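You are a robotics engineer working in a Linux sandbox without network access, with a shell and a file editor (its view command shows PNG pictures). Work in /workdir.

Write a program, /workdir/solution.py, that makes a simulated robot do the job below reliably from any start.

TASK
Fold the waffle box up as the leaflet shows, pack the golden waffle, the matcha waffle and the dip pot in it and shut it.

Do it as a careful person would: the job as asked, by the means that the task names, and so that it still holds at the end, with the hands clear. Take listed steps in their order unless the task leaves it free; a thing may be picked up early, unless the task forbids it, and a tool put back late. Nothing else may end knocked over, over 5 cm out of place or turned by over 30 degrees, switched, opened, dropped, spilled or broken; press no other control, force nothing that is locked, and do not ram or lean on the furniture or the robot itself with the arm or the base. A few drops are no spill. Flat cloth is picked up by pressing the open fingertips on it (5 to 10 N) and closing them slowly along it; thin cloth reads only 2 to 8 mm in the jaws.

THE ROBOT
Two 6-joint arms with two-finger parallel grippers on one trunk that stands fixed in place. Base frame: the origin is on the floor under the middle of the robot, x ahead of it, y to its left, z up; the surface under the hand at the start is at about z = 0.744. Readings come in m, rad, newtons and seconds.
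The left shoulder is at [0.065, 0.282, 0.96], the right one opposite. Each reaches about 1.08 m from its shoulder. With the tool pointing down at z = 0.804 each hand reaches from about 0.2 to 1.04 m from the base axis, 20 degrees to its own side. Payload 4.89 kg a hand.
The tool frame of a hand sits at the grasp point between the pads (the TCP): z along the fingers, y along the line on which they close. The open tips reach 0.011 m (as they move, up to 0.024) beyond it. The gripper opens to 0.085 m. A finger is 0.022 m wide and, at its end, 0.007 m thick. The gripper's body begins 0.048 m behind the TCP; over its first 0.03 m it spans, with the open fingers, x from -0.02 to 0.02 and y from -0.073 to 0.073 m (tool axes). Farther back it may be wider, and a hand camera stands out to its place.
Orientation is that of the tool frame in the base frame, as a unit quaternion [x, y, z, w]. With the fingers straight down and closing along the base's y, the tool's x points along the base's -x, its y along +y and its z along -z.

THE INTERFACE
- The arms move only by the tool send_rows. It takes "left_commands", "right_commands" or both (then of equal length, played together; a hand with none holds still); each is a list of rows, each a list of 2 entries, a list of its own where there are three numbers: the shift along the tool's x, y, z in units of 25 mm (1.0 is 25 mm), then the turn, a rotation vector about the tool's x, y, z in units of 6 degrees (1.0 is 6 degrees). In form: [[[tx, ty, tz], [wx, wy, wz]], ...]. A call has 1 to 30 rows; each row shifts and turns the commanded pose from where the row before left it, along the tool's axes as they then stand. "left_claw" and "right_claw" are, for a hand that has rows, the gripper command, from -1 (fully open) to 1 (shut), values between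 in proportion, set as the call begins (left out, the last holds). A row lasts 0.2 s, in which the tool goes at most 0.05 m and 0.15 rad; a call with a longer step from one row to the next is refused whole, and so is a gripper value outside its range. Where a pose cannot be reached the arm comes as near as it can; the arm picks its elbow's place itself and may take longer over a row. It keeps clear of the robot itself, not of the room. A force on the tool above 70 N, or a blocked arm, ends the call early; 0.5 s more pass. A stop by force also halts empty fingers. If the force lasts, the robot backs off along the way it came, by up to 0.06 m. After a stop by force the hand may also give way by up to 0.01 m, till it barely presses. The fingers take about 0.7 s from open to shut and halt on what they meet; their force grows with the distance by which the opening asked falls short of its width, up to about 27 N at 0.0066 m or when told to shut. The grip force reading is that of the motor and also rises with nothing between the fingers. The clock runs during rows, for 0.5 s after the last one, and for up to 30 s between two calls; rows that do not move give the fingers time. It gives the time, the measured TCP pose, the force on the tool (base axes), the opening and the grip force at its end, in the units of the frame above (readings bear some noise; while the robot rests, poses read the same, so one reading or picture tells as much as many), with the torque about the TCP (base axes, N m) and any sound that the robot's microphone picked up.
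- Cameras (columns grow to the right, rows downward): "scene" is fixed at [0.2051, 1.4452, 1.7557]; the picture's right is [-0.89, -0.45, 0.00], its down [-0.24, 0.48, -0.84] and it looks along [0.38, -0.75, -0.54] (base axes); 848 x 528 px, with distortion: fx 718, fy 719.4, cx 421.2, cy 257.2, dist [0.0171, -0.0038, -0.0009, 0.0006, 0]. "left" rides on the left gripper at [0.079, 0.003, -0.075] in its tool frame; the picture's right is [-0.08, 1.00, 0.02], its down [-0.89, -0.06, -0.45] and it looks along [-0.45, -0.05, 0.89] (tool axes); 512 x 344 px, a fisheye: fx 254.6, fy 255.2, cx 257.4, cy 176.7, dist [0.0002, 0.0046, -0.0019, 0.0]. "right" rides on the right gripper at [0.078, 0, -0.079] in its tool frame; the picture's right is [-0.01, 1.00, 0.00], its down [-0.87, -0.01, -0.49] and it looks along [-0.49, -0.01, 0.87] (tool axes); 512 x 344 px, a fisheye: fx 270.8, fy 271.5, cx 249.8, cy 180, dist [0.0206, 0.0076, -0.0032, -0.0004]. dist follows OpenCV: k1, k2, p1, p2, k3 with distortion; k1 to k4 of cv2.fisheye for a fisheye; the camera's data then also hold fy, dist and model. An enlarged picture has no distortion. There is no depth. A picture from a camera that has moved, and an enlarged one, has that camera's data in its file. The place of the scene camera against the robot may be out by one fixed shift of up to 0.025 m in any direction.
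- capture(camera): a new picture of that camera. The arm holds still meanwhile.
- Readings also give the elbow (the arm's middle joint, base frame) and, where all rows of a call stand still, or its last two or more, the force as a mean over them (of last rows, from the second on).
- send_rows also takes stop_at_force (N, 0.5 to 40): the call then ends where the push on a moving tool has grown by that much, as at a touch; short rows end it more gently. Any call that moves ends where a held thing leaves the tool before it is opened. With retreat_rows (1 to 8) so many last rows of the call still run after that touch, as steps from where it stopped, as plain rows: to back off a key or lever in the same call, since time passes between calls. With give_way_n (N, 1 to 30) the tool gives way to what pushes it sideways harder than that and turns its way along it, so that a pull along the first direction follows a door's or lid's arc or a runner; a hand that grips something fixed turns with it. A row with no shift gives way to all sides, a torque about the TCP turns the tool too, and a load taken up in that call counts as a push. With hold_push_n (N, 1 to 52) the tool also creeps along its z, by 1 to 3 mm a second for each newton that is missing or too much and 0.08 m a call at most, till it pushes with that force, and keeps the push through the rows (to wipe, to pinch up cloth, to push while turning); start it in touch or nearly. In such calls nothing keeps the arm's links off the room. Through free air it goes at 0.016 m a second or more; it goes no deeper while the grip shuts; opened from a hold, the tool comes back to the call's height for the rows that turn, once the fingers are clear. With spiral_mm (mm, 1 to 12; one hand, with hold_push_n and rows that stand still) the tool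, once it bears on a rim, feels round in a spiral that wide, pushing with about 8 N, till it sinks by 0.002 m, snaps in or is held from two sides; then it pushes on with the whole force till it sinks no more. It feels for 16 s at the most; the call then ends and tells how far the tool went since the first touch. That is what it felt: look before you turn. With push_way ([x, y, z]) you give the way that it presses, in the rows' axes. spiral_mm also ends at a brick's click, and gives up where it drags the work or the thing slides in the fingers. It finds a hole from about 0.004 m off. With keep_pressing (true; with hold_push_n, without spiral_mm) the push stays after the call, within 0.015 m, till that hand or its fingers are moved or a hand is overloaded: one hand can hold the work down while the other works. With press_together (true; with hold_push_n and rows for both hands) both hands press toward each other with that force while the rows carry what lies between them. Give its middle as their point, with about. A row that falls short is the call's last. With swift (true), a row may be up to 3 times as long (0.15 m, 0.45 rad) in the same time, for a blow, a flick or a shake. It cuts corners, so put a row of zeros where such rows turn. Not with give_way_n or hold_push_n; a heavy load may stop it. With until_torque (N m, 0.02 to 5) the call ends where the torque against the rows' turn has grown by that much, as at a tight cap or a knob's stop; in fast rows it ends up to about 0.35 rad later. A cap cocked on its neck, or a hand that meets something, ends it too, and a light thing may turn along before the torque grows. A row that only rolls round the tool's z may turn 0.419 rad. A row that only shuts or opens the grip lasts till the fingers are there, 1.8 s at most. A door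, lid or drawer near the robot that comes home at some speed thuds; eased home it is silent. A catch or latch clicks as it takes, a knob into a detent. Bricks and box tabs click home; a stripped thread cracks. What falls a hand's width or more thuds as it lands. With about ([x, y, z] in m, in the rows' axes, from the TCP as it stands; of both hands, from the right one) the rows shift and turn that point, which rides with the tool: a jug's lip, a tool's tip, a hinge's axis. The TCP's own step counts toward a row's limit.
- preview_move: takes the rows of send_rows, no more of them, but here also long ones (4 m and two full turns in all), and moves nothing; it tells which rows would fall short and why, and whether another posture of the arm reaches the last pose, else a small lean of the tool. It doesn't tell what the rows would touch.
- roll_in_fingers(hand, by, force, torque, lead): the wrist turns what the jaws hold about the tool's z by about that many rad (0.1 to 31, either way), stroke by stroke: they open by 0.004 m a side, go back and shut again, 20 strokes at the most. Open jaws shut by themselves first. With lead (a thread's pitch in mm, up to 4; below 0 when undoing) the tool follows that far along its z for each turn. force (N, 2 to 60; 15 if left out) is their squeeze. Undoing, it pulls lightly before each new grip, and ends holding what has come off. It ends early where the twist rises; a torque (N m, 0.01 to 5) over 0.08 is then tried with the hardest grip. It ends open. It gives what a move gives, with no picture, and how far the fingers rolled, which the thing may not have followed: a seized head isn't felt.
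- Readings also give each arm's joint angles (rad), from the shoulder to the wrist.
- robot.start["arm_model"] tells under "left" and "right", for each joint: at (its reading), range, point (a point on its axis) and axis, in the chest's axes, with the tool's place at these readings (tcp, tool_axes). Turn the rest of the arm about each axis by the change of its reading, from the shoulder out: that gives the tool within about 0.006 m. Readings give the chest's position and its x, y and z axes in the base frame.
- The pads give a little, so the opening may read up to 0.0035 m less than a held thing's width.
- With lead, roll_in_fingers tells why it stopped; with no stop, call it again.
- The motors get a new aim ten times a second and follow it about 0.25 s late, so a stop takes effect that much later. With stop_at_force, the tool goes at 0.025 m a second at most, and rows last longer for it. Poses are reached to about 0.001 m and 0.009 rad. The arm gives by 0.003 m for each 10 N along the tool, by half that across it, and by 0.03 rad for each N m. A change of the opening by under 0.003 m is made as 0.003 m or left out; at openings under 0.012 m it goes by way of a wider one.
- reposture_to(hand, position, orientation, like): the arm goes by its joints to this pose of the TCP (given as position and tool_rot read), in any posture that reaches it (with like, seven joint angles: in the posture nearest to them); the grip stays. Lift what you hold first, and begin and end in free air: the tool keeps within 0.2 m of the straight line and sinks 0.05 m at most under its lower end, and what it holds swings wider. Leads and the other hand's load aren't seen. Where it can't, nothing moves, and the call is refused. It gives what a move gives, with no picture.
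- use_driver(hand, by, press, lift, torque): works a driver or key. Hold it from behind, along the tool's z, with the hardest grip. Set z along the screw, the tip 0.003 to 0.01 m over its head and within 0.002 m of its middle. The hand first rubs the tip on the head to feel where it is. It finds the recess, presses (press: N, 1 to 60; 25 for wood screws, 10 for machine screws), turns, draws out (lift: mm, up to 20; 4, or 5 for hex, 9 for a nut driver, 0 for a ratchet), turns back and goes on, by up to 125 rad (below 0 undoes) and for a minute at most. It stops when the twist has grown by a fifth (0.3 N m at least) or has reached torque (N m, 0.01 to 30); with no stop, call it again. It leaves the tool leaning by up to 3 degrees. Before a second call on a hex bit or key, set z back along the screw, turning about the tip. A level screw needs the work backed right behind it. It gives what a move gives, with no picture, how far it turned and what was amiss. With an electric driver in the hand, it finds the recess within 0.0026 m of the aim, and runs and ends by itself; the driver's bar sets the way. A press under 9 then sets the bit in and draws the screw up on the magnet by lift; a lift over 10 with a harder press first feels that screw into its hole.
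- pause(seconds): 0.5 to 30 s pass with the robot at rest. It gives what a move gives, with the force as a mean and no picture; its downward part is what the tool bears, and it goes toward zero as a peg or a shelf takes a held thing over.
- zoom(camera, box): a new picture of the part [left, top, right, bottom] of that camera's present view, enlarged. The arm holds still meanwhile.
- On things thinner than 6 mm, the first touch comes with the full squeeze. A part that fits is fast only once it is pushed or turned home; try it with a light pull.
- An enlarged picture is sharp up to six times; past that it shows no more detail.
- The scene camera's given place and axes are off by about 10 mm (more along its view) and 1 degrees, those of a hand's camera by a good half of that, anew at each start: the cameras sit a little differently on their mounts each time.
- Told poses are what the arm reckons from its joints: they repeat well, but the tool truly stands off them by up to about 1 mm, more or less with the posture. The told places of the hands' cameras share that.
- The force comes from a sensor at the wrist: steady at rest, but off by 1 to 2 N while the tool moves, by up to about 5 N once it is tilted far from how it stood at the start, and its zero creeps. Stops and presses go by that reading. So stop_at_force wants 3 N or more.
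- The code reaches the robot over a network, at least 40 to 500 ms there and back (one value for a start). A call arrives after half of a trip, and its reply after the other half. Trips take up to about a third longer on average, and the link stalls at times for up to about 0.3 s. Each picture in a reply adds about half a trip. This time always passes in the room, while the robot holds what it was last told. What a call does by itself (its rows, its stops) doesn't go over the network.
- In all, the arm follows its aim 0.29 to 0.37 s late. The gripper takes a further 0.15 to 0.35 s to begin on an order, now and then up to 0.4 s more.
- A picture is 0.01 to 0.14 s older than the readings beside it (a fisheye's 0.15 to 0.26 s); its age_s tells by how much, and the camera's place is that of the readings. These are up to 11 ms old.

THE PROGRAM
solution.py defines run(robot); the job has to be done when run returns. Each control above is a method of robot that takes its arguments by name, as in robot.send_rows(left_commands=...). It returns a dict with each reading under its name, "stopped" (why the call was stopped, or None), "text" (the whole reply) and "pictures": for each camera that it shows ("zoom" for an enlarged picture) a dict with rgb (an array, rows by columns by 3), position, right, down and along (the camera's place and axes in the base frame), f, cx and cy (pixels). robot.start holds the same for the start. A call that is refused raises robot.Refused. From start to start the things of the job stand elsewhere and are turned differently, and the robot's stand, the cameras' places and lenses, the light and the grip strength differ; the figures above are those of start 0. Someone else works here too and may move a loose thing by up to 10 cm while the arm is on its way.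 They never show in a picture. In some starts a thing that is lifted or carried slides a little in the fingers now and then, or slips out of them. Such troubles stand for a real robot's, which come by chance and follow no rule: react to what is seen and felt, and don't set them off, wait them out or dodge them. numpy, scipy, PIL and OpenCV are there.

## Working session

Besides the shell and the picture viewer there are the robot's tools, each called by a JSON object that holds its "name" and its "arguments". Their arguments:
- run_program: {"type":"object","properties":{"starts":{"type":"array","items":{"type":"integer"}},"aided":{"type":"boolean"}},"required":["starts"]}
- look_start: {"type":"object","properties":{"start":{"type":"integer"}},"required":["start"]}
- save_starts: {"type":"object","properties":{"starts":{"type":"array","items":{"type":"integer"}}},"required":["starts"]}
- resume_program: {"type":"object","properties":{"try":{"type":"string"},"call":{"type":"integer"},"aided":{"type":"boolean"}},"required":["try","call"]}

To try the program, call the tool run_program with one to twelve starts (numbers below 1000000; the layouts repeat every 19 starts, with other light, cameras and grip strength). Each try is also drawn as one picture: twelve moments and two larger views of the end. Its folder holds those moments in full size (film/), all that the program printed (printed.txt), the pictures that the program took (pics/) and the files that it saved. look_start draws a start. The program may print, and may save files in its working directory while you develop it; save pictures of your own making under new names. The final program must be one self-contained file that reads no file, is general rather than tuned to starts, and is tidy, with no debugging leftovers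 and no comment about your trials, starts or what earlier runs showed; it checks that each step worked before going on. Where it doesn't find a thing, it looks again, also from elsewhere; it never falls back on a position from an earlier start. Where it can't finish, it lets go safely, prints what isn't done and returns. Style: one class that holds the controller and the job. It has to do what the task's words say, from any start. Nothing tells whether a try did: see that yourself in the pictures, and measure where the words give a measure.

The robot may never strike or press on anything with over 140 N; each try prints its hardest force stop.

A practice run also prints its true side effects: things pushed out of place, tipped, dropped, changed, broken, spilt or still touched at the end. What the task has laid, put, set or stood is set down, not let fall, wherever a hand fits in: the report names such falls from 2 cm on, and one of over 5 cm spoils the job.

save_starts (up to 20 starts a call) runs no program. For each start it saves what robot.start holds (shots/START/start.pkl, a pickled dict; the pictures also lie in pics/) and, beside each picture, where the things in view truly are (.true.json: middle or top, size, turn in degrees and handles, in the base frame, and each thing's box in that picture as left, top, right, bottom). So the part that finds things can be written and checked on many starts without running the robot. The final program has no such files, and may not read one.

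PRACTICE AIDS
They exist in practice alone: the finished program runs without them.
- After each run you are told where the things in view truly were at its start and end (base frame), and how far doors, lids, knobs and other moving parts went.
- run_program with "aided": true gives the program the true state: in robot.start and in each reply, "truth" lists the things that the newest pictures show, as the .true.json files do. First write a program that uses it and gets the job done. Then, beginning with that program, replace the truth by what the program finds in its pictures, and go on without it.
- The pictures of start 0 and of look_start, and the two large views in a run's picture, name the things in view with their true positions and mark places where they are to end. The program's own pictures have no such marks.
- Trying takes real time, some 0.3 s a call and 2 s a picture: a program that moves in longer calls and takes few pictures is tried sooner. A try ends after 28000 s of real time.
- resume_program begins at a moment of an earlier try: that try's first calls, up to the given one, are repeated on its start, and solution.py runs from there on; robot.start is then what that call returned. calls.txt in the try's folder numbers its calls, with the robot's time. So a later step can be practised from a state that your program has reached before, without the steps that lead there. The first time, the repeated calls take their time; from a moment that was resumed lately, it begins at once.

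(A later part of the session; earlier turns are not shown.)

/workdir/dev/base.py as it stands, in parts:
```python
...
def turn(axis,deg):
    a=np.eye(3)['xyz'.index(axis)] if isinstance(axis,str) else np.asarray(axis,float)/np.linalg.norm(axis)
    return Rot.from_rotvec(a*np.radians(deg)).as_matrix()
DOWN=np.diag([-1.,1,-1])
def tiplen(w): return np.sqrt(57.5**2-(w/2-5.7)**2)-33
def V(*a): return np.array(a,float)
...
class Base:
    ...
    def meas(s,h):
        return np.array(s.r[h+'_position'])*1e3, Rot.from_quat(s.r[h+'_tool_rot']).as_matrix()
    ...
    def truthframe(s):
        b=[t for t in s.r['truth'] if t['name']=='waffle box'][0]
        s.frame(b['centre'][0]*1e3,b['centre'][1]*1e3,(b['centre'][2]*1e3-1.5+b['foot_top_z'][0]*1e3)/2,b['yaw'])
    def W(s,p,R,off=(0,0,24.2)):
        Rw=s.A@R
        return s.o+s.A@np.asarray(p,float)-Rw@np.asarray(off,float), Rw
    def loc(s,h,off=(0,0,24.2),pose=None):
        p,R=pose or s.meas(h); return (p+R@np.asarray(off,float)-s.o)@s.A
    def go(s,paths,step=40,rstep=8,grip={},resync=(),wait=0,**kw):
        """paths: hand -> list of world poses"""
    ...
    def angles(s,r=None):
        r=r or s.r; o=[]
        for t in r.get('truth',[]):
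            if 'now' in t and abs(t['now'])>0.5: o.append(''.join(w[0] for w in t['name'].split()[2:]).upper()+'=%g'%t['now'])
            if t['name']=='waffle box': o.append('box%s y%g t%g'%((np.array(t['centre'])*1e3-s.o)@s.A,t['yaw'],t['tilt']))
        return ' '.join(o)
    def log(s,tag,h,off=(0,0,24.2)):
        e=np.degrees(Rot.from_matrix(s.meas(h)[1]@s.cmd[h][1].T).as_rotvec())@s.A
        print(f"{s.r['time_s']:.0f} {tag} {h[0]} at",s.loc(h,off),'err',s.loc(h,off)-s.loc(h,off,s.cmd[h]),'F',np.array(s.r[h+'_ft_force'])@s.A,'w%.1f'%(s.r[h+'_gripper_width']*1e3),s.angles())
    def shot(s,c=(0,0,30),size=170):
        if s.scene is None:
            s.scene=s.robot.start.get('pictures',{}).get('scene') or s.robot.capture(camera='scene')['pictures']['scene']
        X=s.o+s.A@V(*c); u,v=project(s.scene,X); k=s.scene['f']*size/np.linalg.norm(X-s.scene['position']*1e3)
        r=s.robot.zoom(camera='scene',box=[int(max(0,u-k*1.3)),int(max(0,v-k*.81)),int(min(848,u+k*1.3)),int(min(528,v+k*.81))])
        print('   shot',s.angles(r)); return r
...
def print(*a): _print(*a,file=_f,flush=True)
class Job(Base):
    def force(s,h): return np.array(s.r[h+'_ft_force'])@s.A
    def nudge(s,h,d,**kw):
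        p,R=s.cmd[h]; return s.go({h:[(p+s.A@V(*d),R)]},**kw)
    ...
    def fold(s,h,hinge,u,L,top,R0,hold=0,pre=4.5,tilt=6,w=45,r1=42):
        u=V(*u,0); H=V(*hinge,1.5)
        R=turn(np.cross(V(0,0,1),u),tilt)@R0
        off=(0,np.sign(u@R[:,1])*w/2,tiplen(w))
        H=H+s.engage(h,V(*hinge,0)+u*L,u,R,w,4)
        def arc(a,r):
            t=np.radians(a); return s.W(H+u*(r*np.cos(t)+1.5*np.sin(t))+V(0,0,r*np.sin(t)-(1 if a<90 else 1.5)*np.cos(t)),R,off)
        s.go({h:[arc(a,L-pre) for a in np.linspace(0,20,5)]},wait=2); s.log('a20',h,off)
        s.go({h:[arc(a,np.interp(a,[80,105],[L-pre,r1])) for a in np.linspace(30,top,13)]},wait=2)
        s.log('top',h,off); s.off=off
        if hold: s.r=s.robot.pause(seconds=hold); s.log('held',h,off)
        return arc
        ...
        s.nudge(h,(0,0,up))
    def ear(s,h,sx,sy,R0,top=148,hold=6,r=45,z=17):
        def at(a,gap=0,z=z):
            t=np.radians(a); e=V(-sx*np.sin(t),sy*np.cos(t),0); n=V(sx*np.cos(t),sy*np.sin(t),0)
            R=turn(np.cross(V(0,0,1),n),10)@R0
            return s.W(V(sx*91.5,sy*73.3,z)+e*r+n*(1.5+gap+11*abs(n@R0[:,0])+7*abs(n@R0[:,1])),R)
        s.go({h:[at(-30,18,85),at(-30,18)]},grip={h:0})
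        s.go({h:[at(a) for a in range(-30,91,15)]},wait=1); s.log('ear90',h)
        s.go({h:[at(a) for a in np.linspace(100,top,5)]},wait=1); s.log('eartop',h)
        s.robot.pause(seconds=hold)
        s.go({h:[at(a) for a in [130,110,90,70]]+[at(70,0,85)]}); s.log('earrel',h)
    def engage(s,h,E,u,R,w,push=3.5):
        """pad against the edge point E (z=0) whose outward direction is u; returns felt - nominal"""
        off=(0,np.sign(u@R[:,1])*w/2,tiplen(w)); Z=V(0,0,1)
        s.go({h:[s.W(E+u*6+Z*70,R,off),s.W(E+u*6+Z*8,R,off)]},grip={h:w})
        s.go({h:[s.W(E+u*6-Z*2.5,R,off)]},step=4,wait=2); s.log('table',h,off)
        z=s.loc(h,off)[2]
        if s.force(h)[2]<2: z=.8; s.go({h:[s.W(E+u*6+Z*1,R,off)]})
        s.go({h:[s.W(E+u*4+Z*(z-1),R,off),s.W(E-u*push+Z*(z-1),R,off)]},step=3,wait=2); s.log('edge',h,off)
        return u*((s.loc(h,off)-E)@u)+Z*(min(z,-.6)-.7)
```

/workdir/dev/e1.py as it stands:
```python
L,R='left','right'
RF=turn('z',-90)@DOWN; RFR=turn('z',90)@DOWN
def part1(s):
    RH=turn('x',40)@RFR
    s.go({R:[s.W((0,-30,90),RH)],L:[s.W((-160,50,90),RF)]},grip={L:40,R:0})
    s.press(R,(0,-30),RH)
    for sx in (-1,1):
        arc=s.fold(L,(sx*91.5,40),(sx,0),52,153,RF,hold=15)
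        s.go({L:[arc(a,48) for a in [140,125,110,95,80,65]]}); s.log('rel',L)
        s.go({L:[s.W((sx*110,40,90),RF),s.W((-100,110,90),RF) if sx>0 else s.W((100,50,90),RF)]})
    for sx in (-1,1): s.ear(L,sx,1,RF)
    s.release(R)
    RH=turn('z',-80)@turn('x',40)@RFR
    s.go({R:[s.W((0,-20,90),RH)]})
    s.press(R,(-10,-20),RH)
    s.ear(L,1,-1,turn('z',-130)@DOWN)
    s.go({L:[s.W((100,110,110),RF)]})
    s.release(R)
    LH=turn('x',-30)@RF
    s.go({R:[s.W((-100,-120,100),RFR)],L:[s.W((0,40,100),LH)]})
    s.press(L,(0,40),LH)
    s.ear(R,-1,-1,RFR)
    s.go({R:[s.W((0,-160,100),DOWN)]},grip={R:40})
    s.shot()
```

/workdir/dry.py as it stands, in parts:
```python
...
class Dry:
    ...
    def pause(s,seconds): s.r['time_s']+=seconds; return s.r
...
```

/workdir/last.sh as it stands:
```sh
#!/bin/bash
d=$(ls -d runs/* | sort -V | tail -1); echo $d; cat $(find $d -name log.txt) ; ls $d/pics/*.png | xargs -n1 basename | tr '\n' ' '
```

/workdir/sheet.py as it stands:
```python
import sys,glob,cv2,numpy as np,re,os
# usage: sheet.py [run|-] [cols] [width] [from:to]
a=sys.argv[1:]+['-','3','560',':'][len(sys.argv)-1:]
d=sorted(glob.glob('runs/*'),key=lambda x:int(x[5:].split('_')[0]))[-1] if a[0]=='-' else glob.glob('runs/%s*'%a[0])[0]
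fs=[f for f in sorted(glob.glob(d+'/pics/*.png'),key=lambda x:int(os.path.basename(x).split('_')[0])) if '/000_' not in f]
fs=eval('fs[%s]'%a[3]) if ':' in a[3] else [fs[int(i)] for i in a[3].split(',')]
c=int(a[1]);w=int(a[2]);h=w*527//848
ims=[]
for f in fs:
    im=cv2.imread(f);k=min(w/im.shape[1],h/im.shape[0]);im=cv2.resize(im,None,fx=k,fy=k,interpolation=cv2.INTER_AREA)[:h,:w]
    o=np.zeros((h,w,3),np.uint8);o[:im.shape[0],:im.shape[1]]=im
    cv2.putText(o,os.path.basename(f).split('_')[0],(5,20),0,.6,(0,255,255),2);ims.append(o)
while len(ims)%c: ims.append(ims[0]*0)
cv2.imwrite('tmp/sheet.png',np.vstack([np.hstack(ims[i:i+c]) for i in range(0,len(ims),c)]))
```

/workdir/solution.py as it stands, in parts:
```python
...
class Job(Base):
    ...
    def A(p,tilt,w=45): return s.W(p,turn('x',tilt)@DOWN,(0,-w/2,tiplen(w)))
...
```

{"name": "resume_program", "arguments": {"try": "011_start9", "call": 60, "aided": true}}

```text
start 9: the program ran to its end; ended at 191 s after 18 calls; force stops 0; side effects: waffle box is still touched; waffle box inner is still touched; waffle box left back ear is still touched; picture: runs/020_start9/film.png
truly, at the start (base frame, m): waffle box middle [0.703, 0.255, 0.742], turned 20.0 degrees; golden waffle middle [1.013, -0.119, 0.751], turned -70.0 degrees; waffle box inside top [0.703, 0.257, 0.744], turned 20.0 degrees; matcha waffle middle [0.846, -0.094, 0.751], turned 73.0 degrees; dip pot middle [0.951, 0.035, 0.752], turned 44.0 degrees; waffle box left lid wing middle [0.532, 0.41, 0.742], turned to 0.0 degrees (shut 90.0, open 0.0); waffle box left back ear middle [0.557, 0.311, 0.742], turned to 0.0 degrees (shut 90.0, open 0.0); waffle box lid middle [0.634, 0.444, 0.742], turned to 0.0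 degrees (shut 90.0, open 0.0); waffle box back wall middle [0.667, 0.352, 0.742], turned to -0.0 degrees (shut 90.0, open 0.0); waffle box left side middle [0.592, 0.215, 0.742], turned to -0.0 degrees (shut 90.0, open 0.0); waffle box lid flap middle [0.601, 0.532, 0.742], turned to 0.0 degrees (shut 90.0, open 0.0); waffle box right lid wing middle [0.733, 0.484, 0.742], turned to 0.0 degrees (shut 90.0, open 0.0); waffle box right back ear middle [0.778, 0.392, 0.742], turned to 0.0 degrees (shut 90.0, open 0.0); waffle box right side middle [0.814, 0.296, 0.742], turned to -0.0 degrees (shut 90.0, open 0.0); waffle box left front ear middle [0.628, 0.118, 0.742], turned to -0.0 degrees (shut 90.0, open 0.0); waffle box front wall middle [0.739, 0.158, 0.742], turned to -0.0 degrees (shut 90.0, open 0.0)
truly, at the end (base frame, m): waffle box middle [0.702, 0.255, 0.742], turned 20.0 degrees; golden waffle middle [1.013, -0.119, 0.751], turned -70.0 degrees; waffle box inside top [0.701, 0.256, 0.744], turned 20.0 degrees; matcha waffle middle [0.846, -0.094, 0.751], turned 73.0 degrees; dip pot middle [0.951, 0.035, 0.752], turned 44.0 degrees; waffle box inner wall middle [0.719, 0.209, 0.791], turned to 87.2 degrees (shut 90.0, open 0.0); waffle box wall top middle [0.728, 0.185, 0.798], turned to 24.1 degrees (shut 90.0, open 0.0); waffle box front wall middle [0.728, 0.183, 0.769], turned to 91.1 degrees (shut 90.0, open 0.0); waffle box back wall middle [0.666, 0.352, 0.742], turned to 0.1 degrees (shut 90.0, open 0.0); waffle box left back ear middle [0.614, 0.302, 0.772], turned to 86.8 degrees (shut 90.0, open 0.0); waffle box right back ear middle [0.738, 0.349, 0.772], turned to 85.2 degrees (shut 90.0, open 0.0); waffle box right front ear middle [0.788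, 0.212, 0.772], turned to 95.4 degrees (shut 90.0, open 0.0); waffle box left front ear middle [0.664, 0.166, 0.772], turned to 96.3 degrees (shut 90.0, open 0.0); waffle box left side middle [0.613, 0.222, 0.769], turned to 82.8 degrees (shut 90.0, open 0.0); waffle box right side middle [0.791, 0.288, 0.769], turned to 82.4 degrees (shut 90.0, open 0.0); waffle box lid middle [0.632, 0.444, 0.742], turned to -0.1 degrees (shut 90.0, open 0.0)
truly, parts that move: waffle box left lid wing turns from 90 (shut) to 0 (open) degrees: 0 at the start, 0 to 0 on the way, 0 at the end; waffle box left back ear turns from 90 (shut) to 0 (open) degrees: 0 at the start, 0 to 86.8 on the way, 86.8 at the end; waffle box lid turns from 90 (shut) to 0 (open) degrees: 0 at the start, -0.1 to 0 on the way, -0.1 at the end; waffle box back wall turns from 90 (shut) to 0 (open) degrees: -0 at the start, -0 to 0.1 on the way, 0.1 at the end; waffle box left side turns from 90 (shut) to 0 (open) degrees: -0 at the start, -0 to 82.8 on the way, 82.8 at the end; waffle box lid flap turns from 90 (shut) to 0 (open) degrees: 0 at the start, 0 to 0 on the way, 0 at the end; waffle box right lid wing turns from 90 (shut) to 0 (open) degrees: 0 at the start, 0 to 0 on the way, 0 at the end; waffle box right back ear turns from 90 (shut) to 0 (open) degrees: 0 at the start, 0 to 85.2 on the way, 85.2 at the end
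```

```bash
cd /workdir && ./last.sh | sed 's/[LR]BE=[0-9.]* *//g;s/box\[.*t0//' && python3 sheet.py - 1 700 2:
```

```text
runs/020_start9
166 table r at [  -0.3 -194.2   -0.8] err [-0.3 -0.5  1.7] F [0.1 0.1 3.7] w44.8  LS=78.4 RS=79.1 LFE=85.7 RFE=85.5
168 edge r at [   0.6 -187.2   -1.1] err [ 0.6 -3.   0.7] F [-1.3 -5.4  3.1] w45.6  LS=78.4 RS=79.1 LFE=85.7 RFE=85.5
[-0.   0.5 -1.5]
172 c2 r at [  0.3 -89.5  91.7] err [ 0.3 -1.6  0.4] F [-3.8 -2.2  2.7] w44.8  IW=27.3 WT=13.9 FW=65.5 LS=78.4 RS=79.1 LFE=85.7 RFE=85.5
177 rel r at [  -0.2 -164.9   34.4] err [-0.2 -0.6 -0.2] F [-1.5  0.1  0.6] w0.0  IW=13 WT=4.1 FW=29.4 LS=78.4 RS=79.1 LFE=85.7 RFE=85.5
179 b1 r at [  0.1 -90.6  91.1] err [ 0.1 -0.8 -0.2] F [-0.1 -1.5  1.9] w0.0  IW=19.9 WT=9.1 FW=73.9 LFE=85.7 RFE=85.6 LS=78.4 RS=79.1
181 b2 r at [  0.2 -55.4  78.6] err [ 0.2 -0.7  2.1] F [-0.7 -2.6  4.4] w0.0  IW=27.8 WT=15.5 FW=93.2 LFE=105.6 RFE=106.3 LS=78.2 RS=78.8
182 b3 r at [  0.3 -50.2  66.3] err [0.3 1.1 4.3] F [-2.4  1.5  8.7] w0.0  IW=34.5 WT=35.6 FW=92.1 LFE=101.1 RFE=100.2 LS=78.3 RS=78.8
183 c112 r at [  0.  -56.2  63.7] err [0.  0.6 5.4] F [-0.9  1.5 10.1] w0.0  IW=46.6 WT=37.5 FW=85.4 LFE=92.2 RFE=91 LS=78.7 RS=79.1
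185 c120 r at [  0.2 -55.5  60.8] err [0.2 1.  6.4] F [-2.5  1.3 12.3] w0.0  IW=59.3 WT=32.6 FW=86.1 LFE=92.4 RFE=91.1 LS=79.2 RS=79.3
186 c126 r at [  0.3 -50.9  58.8] err [0.3 1.2 8.7] F [-3.4  1.5 15.1] w0.0  IW=61.7 WT=31.4 FW=90.6 LFE=98.7 RFE=97.4 LS=80.2 RS=80.2
188 c132 r at [  0.1 -49.6  57.4] err [ 0.1 -2.  13. ] F [-4.3 -6.2 22.5] w0.0  IW=62.7 WT=32.2 FW=91.8 LFE=100.4 RFE=99.2 LS=81 RS=80.9
189 c140 r at [  0.3 -49.7  56.1] err [ 0.3 -4.8 19. ] F [ -9.1 -12.4  33.7] w0.0  IW=66 WT=32.5 FW=91.7 LFE=100.1 RFE=99 LS=81.7 RS=81.5
190 c150 r at [  0.6 -50.3  53.9] err [ 0.6 -4.3 24.6] F [ -9.5 -10.8  42.6] w0.0  IW=77.2 WT=28.7 FW=91.4 LFE=98.1 RFE=97.2 LS=82.5 RS=82.2
   shot  IW=83.7 WT=25.8 FW=91.2 RFE=96 LFE=96.9 LS=82.7 RS=82.4
081_zoom.png 100_scene.png 101_zoom.png 
```

View /workdir/tmp/sheet.png

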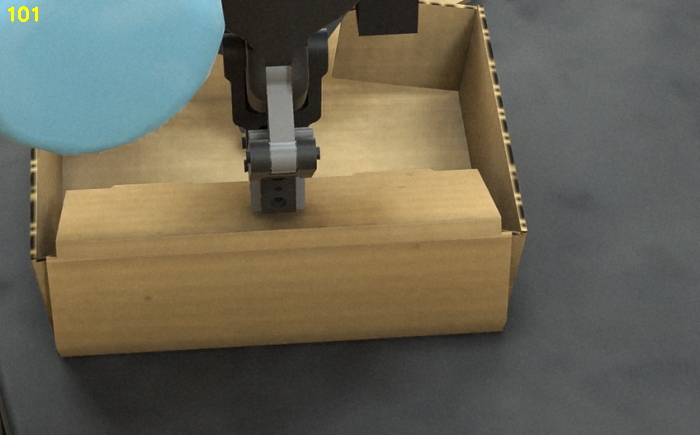

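```bash
cd /workdir && python3 - <<'E'
s=open('/workdir/dev/base.py').read()
a=s.index("    def ear("); b=s.index("    def engage(")
s=s[:a]+"""    def corner(s,R,n): return V(-11*np.sign(n@R[:,0]),-7*np.sign(n@R[:,1]),24.2)
    def on(s,p,n,R): return s.W(p+n*(11*abs(n@R[:,0])+7*abs(n@R[:,1])),R)
    def depth(s,h,n):
        R=s.A.T@s.meas(h)[1]; return s.loc(h)-R[:,0]*11*np.clip(n@R[:,0]*20,-1,1)-R[:,1]*7*np.clip(n@R[:,1]*20,-1,1)
    def crease(s,h,H,u,R,a0,top,hold=12,r=42):
        Z=V(0,0,1)
        def at(a):
            t=np.radians(a); n=u*np.sin(t)-Z*np.cos(t); return s.on(H+r*(u*np.cos(t)+Z*np.sin(t))+1.5*n,n,R)
        def ang():
            t=np.radians(top); q=s.depth(h,u*np.sin(t)-Z*np.cos(t))-H; return np.degrees(np.arctan2(q[2],q@u)+1.5/r)
        s.go({h:[at(a) for a in np.linspace(a0,top,9)]},wait=2); aim=top
        for i in range(7):
            a=ang(); s.log('est %.1f'%a,h)
            if a>top-1.5: break
            aim+=min(top-a,5); s.go({h:[at(aim)]},wait=1)
        for t in (2,3,hold-5):
            s.r=s.robot.pause(seconds=t); a=ang(); s.log('held %.1f'%a,h)
            if a>top+.7: aim-=(a-top); s.go({h:[at(aim)]})
        s.go({h:[at(a) for a in np.linspace(top,70,7)]},wait=1); s.log('rel',h)
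    def ear(s,h,sx,sy,R0,top=148,hold=6,r=45):
        def at(a,gap=0,z=None):
            t=np.radians(a); e=V(-sx*np.sin(t),sy*np.cos(t),0); n=V(sx*np.cos(t),sy*np.sin(t),0)
            R=turn(np.cross(V(0,0,1),n),15)@R0
            return s.on(V(sx*91.5,sy*73.3,z or np.interp(a,[0,90],[15,25]))+e*r+n*(1.5+gap),n,R)
        s.go({h:[at(-30,15,85),at(-30,15)]},grip={h:0})
        s.go({h:[at(a) for a in range(-30,46,15)]},wait=1); s.log('ear45',h)
        s.go({h:[at(a) for a in range(60,91,15)]},wait=1); s.log('ear90',h)
        s.go({h:[at(a) for a in np.linspace(100,top,5)]},wait=1); s.log('eartop',h)
        s.robot.pause(seconds=hold)
        s.go({h:[at(a) for a in [130,110,90,70]]+[at(70,0,85)]}); s.log('earrel',h)
"""+s[b:]
s=s.replace("s.log('top',h,off); s.off=off","s.log('top',h,off); s.off=off; s.H=H")
open('/workdir/dev/base.py','w').write(s)
s=open('/workdir/dev/e1.py').read()
a=s.index("        arc=s.fold"); b=s.index("        s.go({L:[s.W((sx*110")
s=s[:a]+"""        arc=s.fold(L,(sx*91.5,40),(sx,0),52,120,RF)
        s.go({L:[arc(a,44) for a in [105,90,75,60,45]]+[s.W((sx*140,40,70),RF)]})
        s.go({L:[s.cmd[L]]*3+[s.W((sx*140,40,30),RF)]},grip={L:0})
        s.crease(L,s.H,V(sx,0,0),RF,60,150)
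"""+s[b:]
open('/workdir/dev/e1.py','w').write(s)
E
cat > dev/r.py <<'E'
def run(robot):
    s=Job(robot); s.truthframe()
    part1(s)
E
cat dev/base.py dev/e1.py dev/r.py > solution.py; python3 dry.py 9
```

```text
   shot box[0.  0.  1.2] y20 t0
```

{"name": "run_program", "arguments": {"starts": [9], "aided": true}}

```text
start 9: the program ran to its end; ended at 192 s after 78 calls; force stops 0; side effects: waffle box is still touched; waffle box left back ear is still touched; picture: runs/021_start9/film.png
truly, at the start (base frame, m): waffle box middle [0.703, 0.255, 0.742], turned 20.0 degrees; golden waffle middle [1.013, -0.119, 0.751], turned -70.0 degrees; waffle box inside top [0.703, 0.257, 0.744], turned 20.0 degrees; matcha waffle middle [0.846, -0.094, 0.751], turned 73.0 degrees; dip pot middle [0.951, 0.035, 0.752], turned 44.0 degrees; waffle box left lid wing middle [0.532, 0.41, 0.742], turned to 0.0 degrees (shut 90.0, open 0.0); waffle box left back ear middle [0.557, 0.311, 0.742], turned to 0.0 degrees (shut 90.0, open 0.0); waffle box lid middle [0.634, 0.444, 0.742], turned to 0.0 degrees (shut 90.0, open 0.0); waffle box back wall middle [0.667, 0.352, 0.742], turned to -0.0 degrees (shut 90.0, open 0.0); waffle box left side middle [0.592, 0.215, 0.742], turned to -0.0 degrees (shut 90.0, open 0.0); waffle box lid flap middle [0.601, 0.532, 0.742], turned to 0.0 degrees (shut 90.0, open 0.0); waffle box right lid wing middle [0.733, 0.484, 0.742], turned to 0.0 degrees (shut 90.0, open 0.0); waffle box right back ear middle [0.778, 0.392, 0.742], turned to 0.0 degrees (shut 90.0, open 0.0); waffle box right side middle [0.814, 0.296, 0.742], turned to -0.0 degrees (shut 90.0, open 0.0); waffle box left front ear middle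 [0.628, 0.118, 0.742], turned to -0.0 degrees (shut 90.0, open 0.0); waffle box front wall middle [0.739, 0.158, 0.742], turned to -0.0 degrees (shut 90.0, open 0.0)
truly, at the end (base frame, m): waffle box middle [0.703, 0.255, 0.742], turned 20.0 degrees; golden waffle middle [1.013, -0.119, 0.751], turned -70.0 degrees; waffle box inside top [0.702, 0.256, 0.744], turned 20.0 degrees; matcha waffle middle [0.846, -0.094, 0.751], turned 73.0 degrees; dip pot middle [0.951, 0.035, 0.752], turned 44.0 degrees; waffle box back wall middle [0.667, 0.351, 0.742], turned to 0.0 degrees (shut 90.0, open 0.0); waffle box left back ear middle [0.615, 0.303, 0.771], turned to 84.1 degrees (shut 90.0, open 0.0); waffle box right back ear middle [0.737, 0.349, 0.771], turned to 84.6 degrees (shut 90.0, open 0.0); waffle box left side middle [0.614, 0.222, 0.769], turned to 84.4 degrees (shut 90.0, open 0.0); waffle box right side middle [0.791, 0.287, 0.769], turned to 84.3 degrees (shut 90.0, open 0.0); waffle box inner wall middle [0.759, 0.102, 0.742], turned to -0.0 degrees (shut 90.0, open 0.0); waffle box wall top middle [0.749, 0.13, 0.742], turned to -0.0 degrees (shut 90.0, open 0.0); waffle box front wall middle [0.739, 0.158, 0.742], turned to -0.0 degrees (shut 90.0, open 0.0); waffle box left front ear middle [0.668, 0.161, 0.771], turned to 84.4 degrees (shut 90.0, open 0.0); waffle box right front ear middle [0.79, 0.206, 0.771], turned to 84.1 degrees (shut 90.0, open 0.0); waffle box lid middle [0.632, 0.443, 0.742], turned to -0.0 degrees (shut 90.0, open 0.0)
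truly, parts that move: waffle box left lid wing turns from 90 (shut) to 0 (open) degrees: 0 at the start, 0 to 0 on the way, 0 at the end; waffle box left back ear turns from 90 (shut) to 0 (open) degrees: 0 at the start, -28.9 to 144.1 on the way, 84.1 at the end; waffle box lid turns from 90 (shut) to 0 (open) degrees: 0 at the start, 0 to 0 on the way, -0 at the end; waffle box back wall turns from 90 (shut) to 0 (open) degrees: -0 at the start, -0 to -0 on the way, 0 at the end; waffle box left side turns from 90 (shut) to 0 (open) degrees: -0 at the start, -0 to 147.1 on the way, 84.4 at the end; waffle box lid flap turns from 90 (shut) to 0 (open) degrees: 0 at the start, 0 to 0 on the way, 0 at the end; waffle box right lid wing turns from 90 (shut) to 0 (open) degrees: 0 at the start, 0 to 0 on the way, 0 at the end; waffle box right back ear turns from 90 (shut) to 0 (open) degrees: 0 at the start, -34.7 to 144.7 on the way, 84.6 at the end
```

```bash
cd /workdir && ./last.sh | sed 's/ at.*F \[/ F[/; s/w[0-9.]* box/ /; s/ t0//'
```

```text
runs/021_start9
10 press r F[-2.1  1.1 39. ]  [0.  0.  1.2] y20
14 table l F[ 0.4  0.3 -0.1]  [0.  0.  1.2] y20
17 edge l F[-8.1  1.4  0.8]  [0.  0.  1.2] y20
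19 a20 l F[-9.9  1.6 -1.3]  [0.  0.  1.2] y20 LS=15.8
23 top l F[-0.9  0.7  3.3]  [0.  0.  1.2] y20 LS=117.1
31 est 146.8 l F[-9.1  0.8  6.4]  [0.  0.  1.2] y20 LS=143.2 LBE=-17.6 LFE=-17.7
32 est 149.8 l F[-9.7  1.2  6.9]  [0.  0.  1.2] y20 LS=146.3 LBE=-26.6 LFE=-26.6
35 held 150.3 l F[-8.4  1.1  6.5]  [ 0.9 -0.3  1.2] y20 LS=146.9 LBE=-27.9 LFE=-27.9
38 held 150.4 l F[-7.9  1.2  6.4]  [ 0.9 -0.3  1.2] y20 LS=147 LBE=-28.3 LFE=-28.4
46 held 150.6 l F[-7.2  1.   6.2]  [ 0.9 -0.3  1.2] y20 LS=147.1 LBE=-28.9 LFE=-29
48 rel l F[-3.9  2.3 20.4]  [ 0.9 -0.3  1.2] y20 LS=78.2 LBE=-13.6 LFE=-13.7
54 table l F[0.7 0.8 3.8]  [ 0.9 -0.3  1.2] y20 LS=77.5 LFE=-13.7 LBE=-13.6
56 edge l F[13.4 -0.2 -0.4]  [ 0.9 -0.3  1.2] y20 LS=77.5 LFE=-13.7 LBE=-13.6
58 a20 l F[10.4  0.  -1.4]  [ 0.9 -0.3  1.2] y20 RS=18.5 LS=77.5 LFE=-13.7 LBE=-13.6
62 top l F[ 2.3 -0.1  3.6]  [0.  0.  1.2] y20 RS=116.9 LS=77.5 LFE=-13.7 LBE=-13.6
70 est 144.6 l F[9.  0.2 3.2]  [0.  0.  1.2] y20 RS=141.7 RBE=-13.9 RFE=-13.9 LS=77.5 LFE=-13.7 LBE=-13.6
71 est 148.3 l F[8.9 0.8 6.7]  [0.  0.  1.2] y20 RS=145 RBE=-22.7 RFE=-22.8 LS=77.5 LFE=-13.7 LBE=-13.6
72 est 150.2 l F[8.8 1.  6.9]  [0.  0.  1.2] y20 RS=147 RBE=-27.9 RFE=-27.9 LS=77.5 LFE=-13.7 LBE=-13.6
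75 held 150.4 l F[8.2 1.2 7.2]  [0.  0.  1.2] y20 RS=147.1 RBE=-28.6 RFE=-28.6 LS=77.5 LFE=-13.7 LBE=-13.6
78 held 150.8 l F[7.6 1.1 6.8]  [0.  0.  1.2] y20 RS=147.7 RBE=-31.4 RFE=-31.5 LS=77.5 LFE=-13.7 LBE=-13.6
87 held 151.5 l F[6.4 1.3 6.2]  [0.  0.  1.2] y20 RS=148.3 RBE=-34.7 RFE=-34.8 LS=77.5 LFE=-13.7 LBE=-13.6
90 rel l F[ 3.8  1.8 15.4]  [0.  0.  1.2] y20 RS=75.1 RBE=-17.3 LS=77.5 LFE=-13.7 RFE=-17.3 LBE=-13.6
97 ear45 l F[-1.6  1.3 -1.5]  [0.  0.  1.2] y20 LBE=42 LS=91.9 RS=77.2 LFE=-13.7 RFE=-17.3
98 ear90 l F[-1.1  1.8 -0.7]  [0.  0.  1.2] y20 LBE=89.6 LS=90.3 RS=77.2 LFE=-13.7 RFE=-17.3
101 eartop l F[ 0.6 -0.3 -1. ]  [0.  0.  1.2] y20 LBE=144.1 LS=85.7 RS=77.2 LFE=-13.7 RFE=-17.3 RBE=-17.2
109 earrel l F[-0.8  0.4 -0.2]  [0.  0.  1.2] y20 LBE=84.5 LS=84.1 RS=77.2 LFE=-13.7 RFE=-17.3
114 ear45 l F[ 0.9  0.1 -1. ]  [0.  0.  1.2] y20 RBE=40.3 RS=92.9 LS=84.1 LFE=-13.7 RFE=-17.3
115 ear90 l F[ 0.4  1.  -0.6]  [0.  0.  1.2] y20 RBE=89.8 RS=91.4 LS=84.1 LBE=84.5 LFE=-13.7 RFE=-17.3
117 eartop l F[-0.3  1.1 -0.7]  [0.  0.  1.2] y20 RBE=144.7 RS=85.4 LS=84.1 LFE=-13.7 RFE=-17.3 LBE=84.5
126 earrel l F[-0.8  0.4 -1.3]  [0.  0.  1.2] y20 RBE=84.7 LS=84.1 RS=84.3 LFE=-13.7 RFE=-17.3 LBE=84.5
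138 press r F[-1.5 -1.6 38.3]  [0.  0.  1.2] y20 LS=84.1 RBE=84.7 LBE=84.4 LFE=-13.7 RS=84.3 RFE=-17.3
143 ear45 l F[ 0.8 -2.3 -0.4]  [0.  0.  1.2] y20 RFE=47.6 LS=84.1 LBE=84.4 LFE=-13.7 RS=92 RBE=84.7
144 ear90 l F[ 1.9 -1.8 -0.9]  [0.  0.  1.2] y20 RFE=87.7 LS=84.1 LBE=84.4 RS=91.6 LFE=-13.7 RBE=84.7
146 eartop l F[ 0.6 -0.6 -0.7]  [0.  0.  1.2] y20 RFE=143.6 RS=85.9 LS=84.1 LBE=84.4 LFE=-13.7 RBE=84.7
155 earrel l F[ 1.9 -1.  -1.6]  [0.  0.  1.2] y20 LS=84.1 RFE=84.1 LBE=84.4 LFE=-13.7 RS=84.3 RBE=84.7
171 press l F[ 1.  -2.1 39.1]  [0.  0.  1.2] y20 LBE=84.1 RBE=84.6 LFE=-13.7 LS=84.4 RS=84.3 RFE=84.1
176 ear45 r F[-1.  -0.6  0.3]  [0.  0.  1.2] y20 LFE=45.8 LBE=84.1 RBE=84.6 LS=84.4 RS=84.3 RFE=84.1
178 ear90 r F[-0.5 -0.9  0.4]  [0.  0.  1.2] y20 LFE=90.4 LBE=84.1 RBE=84.6 LS=84.4 RS=84.3 RFE=84.1
180 eartop r F[-0.  -0.1  1.2]  [0.  0.  1.2] y20 LFE=143.7 LS=84.4 LBE=84.1 RBE=84.6 RS=84.3 RFE=84.1
188 earrel r F[-0.5  0.3 -0.1]  [0.  0.  1.2] y20 LBE=84 RBE=84.6 LFE=84.4 LS=84.4 RS=84.3 RFE=84.1
   shot box[0.  0.  1.2] y20 LBE=84.1 RBE=84.6 LS=84.4 RS=84.3 LFE=84.4 RFE=84.1
000_left.png 000_right.png 000_scene.png 103_zoom.png 
```

```bash
cd /workdir && ./last.sh | grep -E " rel |held 150.6|held 151" | cut -c1-120; ls runs/021_start9/film
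```

```text
46 held 150.6 l at [-57.4  40.4  25.4] err [-1.4  0.4  2.1] F [-7.2  1.   6.2] w0.0 box[ 0.9 -0.3  1.2] y20 t0 LS=147.1 
48 rel l at [-112.6   40.    46. ] err [ 0.8 -0.   9. ] F [-3.9  2.3 20.4] w0.0 box[ 0.9 -0.3  1.2] y20 t0 LS=78.2 LBE=-
87 held 151.5 l at [57.  40.4 25. ] err [1.7 0.4 3.6] F [6.4 1.3 6.2] w0.0 box[0.  0.  1.2] y20 t0 RS=148.3 RBE=-34.7 RF
90 rel l at [116.1  40.4  45.2] err [2.2 0.4 8.2] F [ 3.8  1.8 15.4] w0.0 box[0.  0.  1.2] y20 t0 RS=75.1 RBE=-17.3 LS=7
00_0s.png
01_14s.png
02_31s.png
03_46s.png
04_58s.png
05_75s.png
06_93s.png
07_114s.png
08_132s.png
09_153s.png
10_180s.png
11_192s.png
```

View /workdir/runs/021_start9/film.png

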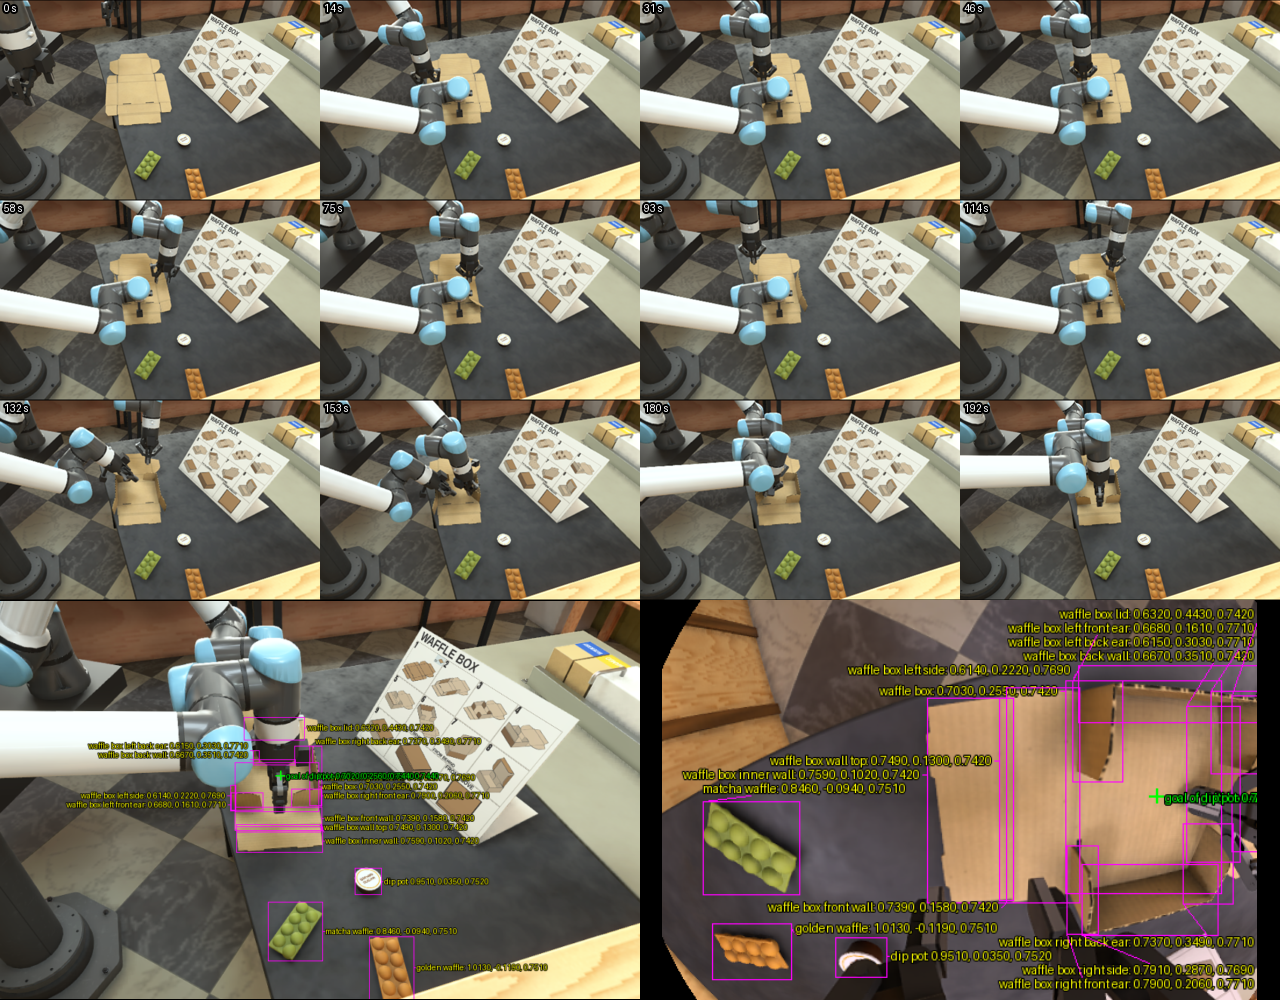

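```bash
cd /workdir
cat > dev/e2.py <<'E'
L,R='left','right'
RF=turn('z',-90)@DOWN; RFR=turn('z',90)@DOWN
d=lambda x:V(0,-np.cos(np.radians(x)),np.sin(np.radians(x)))
def chain(a,th,r,b=None):
    b=th/2 if b is None else b
    return V(0,-76.5,1.5)+53.1*d(a)+6.7*d(a+b)+r*d(a+th)+1.5*d(a+th-90)
def front(s,h):
    def A(p,tilt,w=45): return s.W(p,turn('x',tilt)@DOWN,(0,-w/2,tiplen(w)))
    def C(a,th,tilt,r=40): return s.W(chain(a,th,r,th*.45),turn('x',tilt)@RFR,(-11*np.clip((180-tilt-a-th)/12,-1,1),0,24.2))
    off=(0,-22.5,tiplen(45))
    e=s.engage(h,V(0,-187.7,0),V(0,-1,0),turn('x',6)@DOWN,45); print(e)
    s.go({h:[A(V(0,y,z)+e,t) for y,z,t in [(-184,6,14),(-183,12,24),(-181,19,36),(-178,25,48),(-172,29,55),(-160,32,55)]]+[A(chain(a,t,33),55) for a,t in [(25,28),(45,28),(60,30),(72,30)]]},wait=1); s.log('c2',h,off)
    if 'FW' not in s.angles() and 'dry' not in s.r: return
    s.go({h:[A((0,-130,55),55),A((0,-165,45),55),A((0,-205,45),55)]})
    def C(a,th,tilt,r=40): return s.W(chain(a,th,r,th*.45),turn('x',tilt)@RFR,(-11,0,24.2))
    def D(a,th,tilt,r): return s.W(chain(a,th,r,th*.45),turn('x',tilt)@RFR,(11,0,24.2))
    s.go({h:[s.W((0,-200,50),turn('x',50)@RFR),C(20,15,50)]},grip={h:0},wait=1); s.log('rel',h)
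    s.go({h:[C(33,18,50,45),C(50,24,42,45),C(62,32,34,45),C(70,42,26,45)]},wait=1); s.log('b1',h)
    s.go({h:[C(76,57,18,45),C(81,75,10,45)]},wait=1); s.log('b2',h)
    s.go({h:[C(84,92,4,45)]},wait=1); s.log('b3',h)
    s.shot((0,-70,40),110)
    for a,t,r in ((85,105,24),(86,120,25),(86,135,26),(87,150,27),(88,165,28),(88,175,30)):
        s.go({h:[D(a,t,4,r)]},step=5,wait=1); s.log('c%d'%t,h)
        if s.force(h)[2]>35: break
    s.shot((0,-70,40),110)
    s.robot.pause(seconds=8)
    s.go({h:[D(86,130,4,25),C(84,92,4),C(70,75,15),C(50,65,30),C(40,50,40),s.W((0,-170,80),turn('x',45)@RFR)]},wait=1); s.log('back',h)
    s.shot((0,-70,40),110)
def straddle(s,h):
    def A(p,tilt,w): return s.W(p,turn('x',tilt)@DOWN,(0,-w/2,tiplen(w)))
    s.go({h:[A((0,-170,60),50,45),A((0,-150,35),50,45)]},grip={h:45})
    off=(0,-22.5,tiplen(45))
    s.go({h:[A((0,-105,35),50,45),A((0,-92,40),50,45),A((0,-79,42),50,45)]},step=10,wait=1); s.log('s1',h,off)
    s.go({h:[A((0,-79,42),30,45)]},wait=1); s.log('s2',h,off)
    s.go({h:[A((0,-79,42),15,45)]},wait=1); s.log('s3',h,off)
    s.shot((0,-70,40),110)
    for z,t,w in ((38,10,37),(32,5,28),(25,0,19),(20,0,12)):
        s.go({h:[A((0,-78.5,z),t,w)]},grip={h:w},wait=4); s.log('p%d'%w,h,(0,-w/2,tiplen(w)))
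        if s.force(h)[2]>30: return
    s.shot((0,-70,40),110)
    s.go({h:[A((0,-78,20),0,9.7)]},grip={h:0},wait=4); s.log('pinch',h)
    s.go({h:[A((0,-78,20),0,9.7)]},grip={h:s.r[h+'_gripper_width']*1e3+20},wait=4); s.log('open',h)
    s.nudge(h,(0,0,90)); s.log('up',h)
    s.shot((0,-70,40),110)
E
cat > dev/r.py <<'E'
def run(robot):
    s=Job(robot); s.truthframe()
    s.cmd[R]=s.W((0,-160,100),DOWN); s.cmd[R]=(s.meas(R)[0],s.cmd[R][1])
    front(s,R); straddle(s,R)
E
cat dev/base.py dev/e2.py dev/r.py > solution.py
```

```text
(no output)
```

{"name": "resume_program", "arguments": {"try": "021_start9", "call": 78, "aided": true}}

```text
start 9: the program ran to its end; ended at 256 s after 35 calls; force stops 0; side effects: waffle box is still touched; picture: runs/022_start9/film.png
truly, at the start (base frame, m): waffle box middle [0.703, 0.255, 0.742], turned 20.0 degrees; golden waffle middle [1.013, -0.119, 0.751], turned -70.0 degrees; waffle box inside top [0.703, 0.257, 0.744], turned 20.0 degrees; matcha waffle middle [0.846, -0.094, 0.751], turned 73.0 degrees; dip pot middle [0.951, 0.035, 0.752], turned 44.0 degrees; waffle box left lid wing middle [0.532, 0.41, 0.742], turned to 0.0 degrees (shut 90.0, open 0.0); waffle box left back ear middle [0.557, 0.311, 0.742], turned to 0.0 degrees (shut 90.0, open 0.0); waffle box lid middle [0.634, 0.444, 0.742], turned to 0.0 degrees (shut 90.0, open 0.0); waffle box back wall middle [0.667, 0.352, 0.742], turned to -0.0 degrees (shut 90.0, open 0.0); waffle box left side middle [0.592, 0.215, 0.742], turned to -0.0 degrees (shut 90.0, open 0.0); waffle box lid flap middle [0.601, 0.532, 0.742], turned to 0.0 degrees (shut 90.0, open 0.0); waffle box right lid wing middle [0.733, 0.484, 0.742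], turned to 0.0 degrees (shut 90.0, open 0.0); waffle box right back ear middle [0.778, 0.392, 0.742], turned to 0.0 degrees (shut 90.0, open 0.0); waffle box right side middle [0.814, 0.296, 0.742], turned to -0.0 degrees (shut 90.0, open 0.0); waffle box left front ear middle [0.628, 0.118, 0.742], turned to -0.0 degrees (shut 90.0, open 0.0); waffle box front wall middle [0.739, 0.158, 0.742], turned to -0.0 degrees (shut 90.0, open 0.0)
truly, at the end (base frame, m): waffle box middle [0.705, 0.254, 0.742], turned 20.0 degrees; golden waffle middle [1.013, -0.119, 0.751], turned -70.0 degrees; waffle box inside top [0.704, 0.256, 0.744], turned 20.0 degrees; matcha waffle middle [0.846, -0.094, 0.751], turned 73.0 degrees; dip pot middle [0.951, 0.035, 0.752], turned 44.0 degrees; waffle box back wall middle [0.67, 0.351, 0.742], turned to 0.0 degrees (shut 90.0, open 0.0); waffle box left back ear middle [0.619, 0.305, 0.77], turned to 83.4 degrees (shut 90.0, open 0.0); waffle box right back ear middle [0.738, 0.347, 0.77], turned to 84.5 degrees (shut 90.0, open 0.0); waffle box inner wall middle [0.734, 0.173, 0.801], turned to 67.5 degrees (shut 90.0, open 0.0); waffle box wall top middle [0.742, 0.151, 0.787], turned to 36.6 degrees (shut 90.0, open 0.0); waffle box left side middle [0.618, 0.223, 0.769], turned to 88.0 degrees (shut 90.0, open 0.0); waffle box right side middle [0.792, 0.286, 0.769], turned to 88.0 degrees (shut 90.0, open 0.0); waffle box front wall middle [0.736, 0.167, 0.763], turned to 51.7 degrees (shut 90.0, open 0.0); waffle box left front ear middle [0.671, 0.162, 0.77], turned to 85.8 degrees (shut 90.0, open 0.0); waffle box right front ear middle [0.79, 0.205, 0.77], turned to 85.8 degrees (shut 90.0, open 0.0); waffle box lid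 middle [0.636, 0.444, 0.742], turned to -0.0 degrees (shut 90.0, open 0.0)
truly, parts that move: waffle box left lid wing turns from 90 (shut) to 0 (open) degrees: 0 at the start, 0 to 0 on the way, 0 at the end; waffle box left back ear turns from 90 (shut) to 0 (open) degrees: 0 at the start, -28.9 to 144.1 on the way, 83.4 at the end; waffle box lid turns from 90 (shut) to 0 (open) degrees: 0 at the start, 0 to 0 on the way, -0 at the end; waffle box back wall turns from 90 (shut) to 0 (open) degrees: -0 at the start, -0 to -0 on the way, 0 at the end; waffle box left side turns from 90 (shut) to 0 (open) degrees: -0 at the start, -0 to 147.1 on the way, 88 at the end; waffle box lid flap turns from 90 (shut) to 0 (open) degrees: 0 at the start, 0 to 0 on the way, 0 at the end; waffle box right lid wing turns from 90 (shut) to 0 (open) degrees: 0 at the start, 0 to 0 on the way, 0 at the end; waffle box right back ear turns from 90 (shut) to 0 (open) degrees: 0 at the start, -34.7 to 144.7 on the way, 84.5 at the end
```

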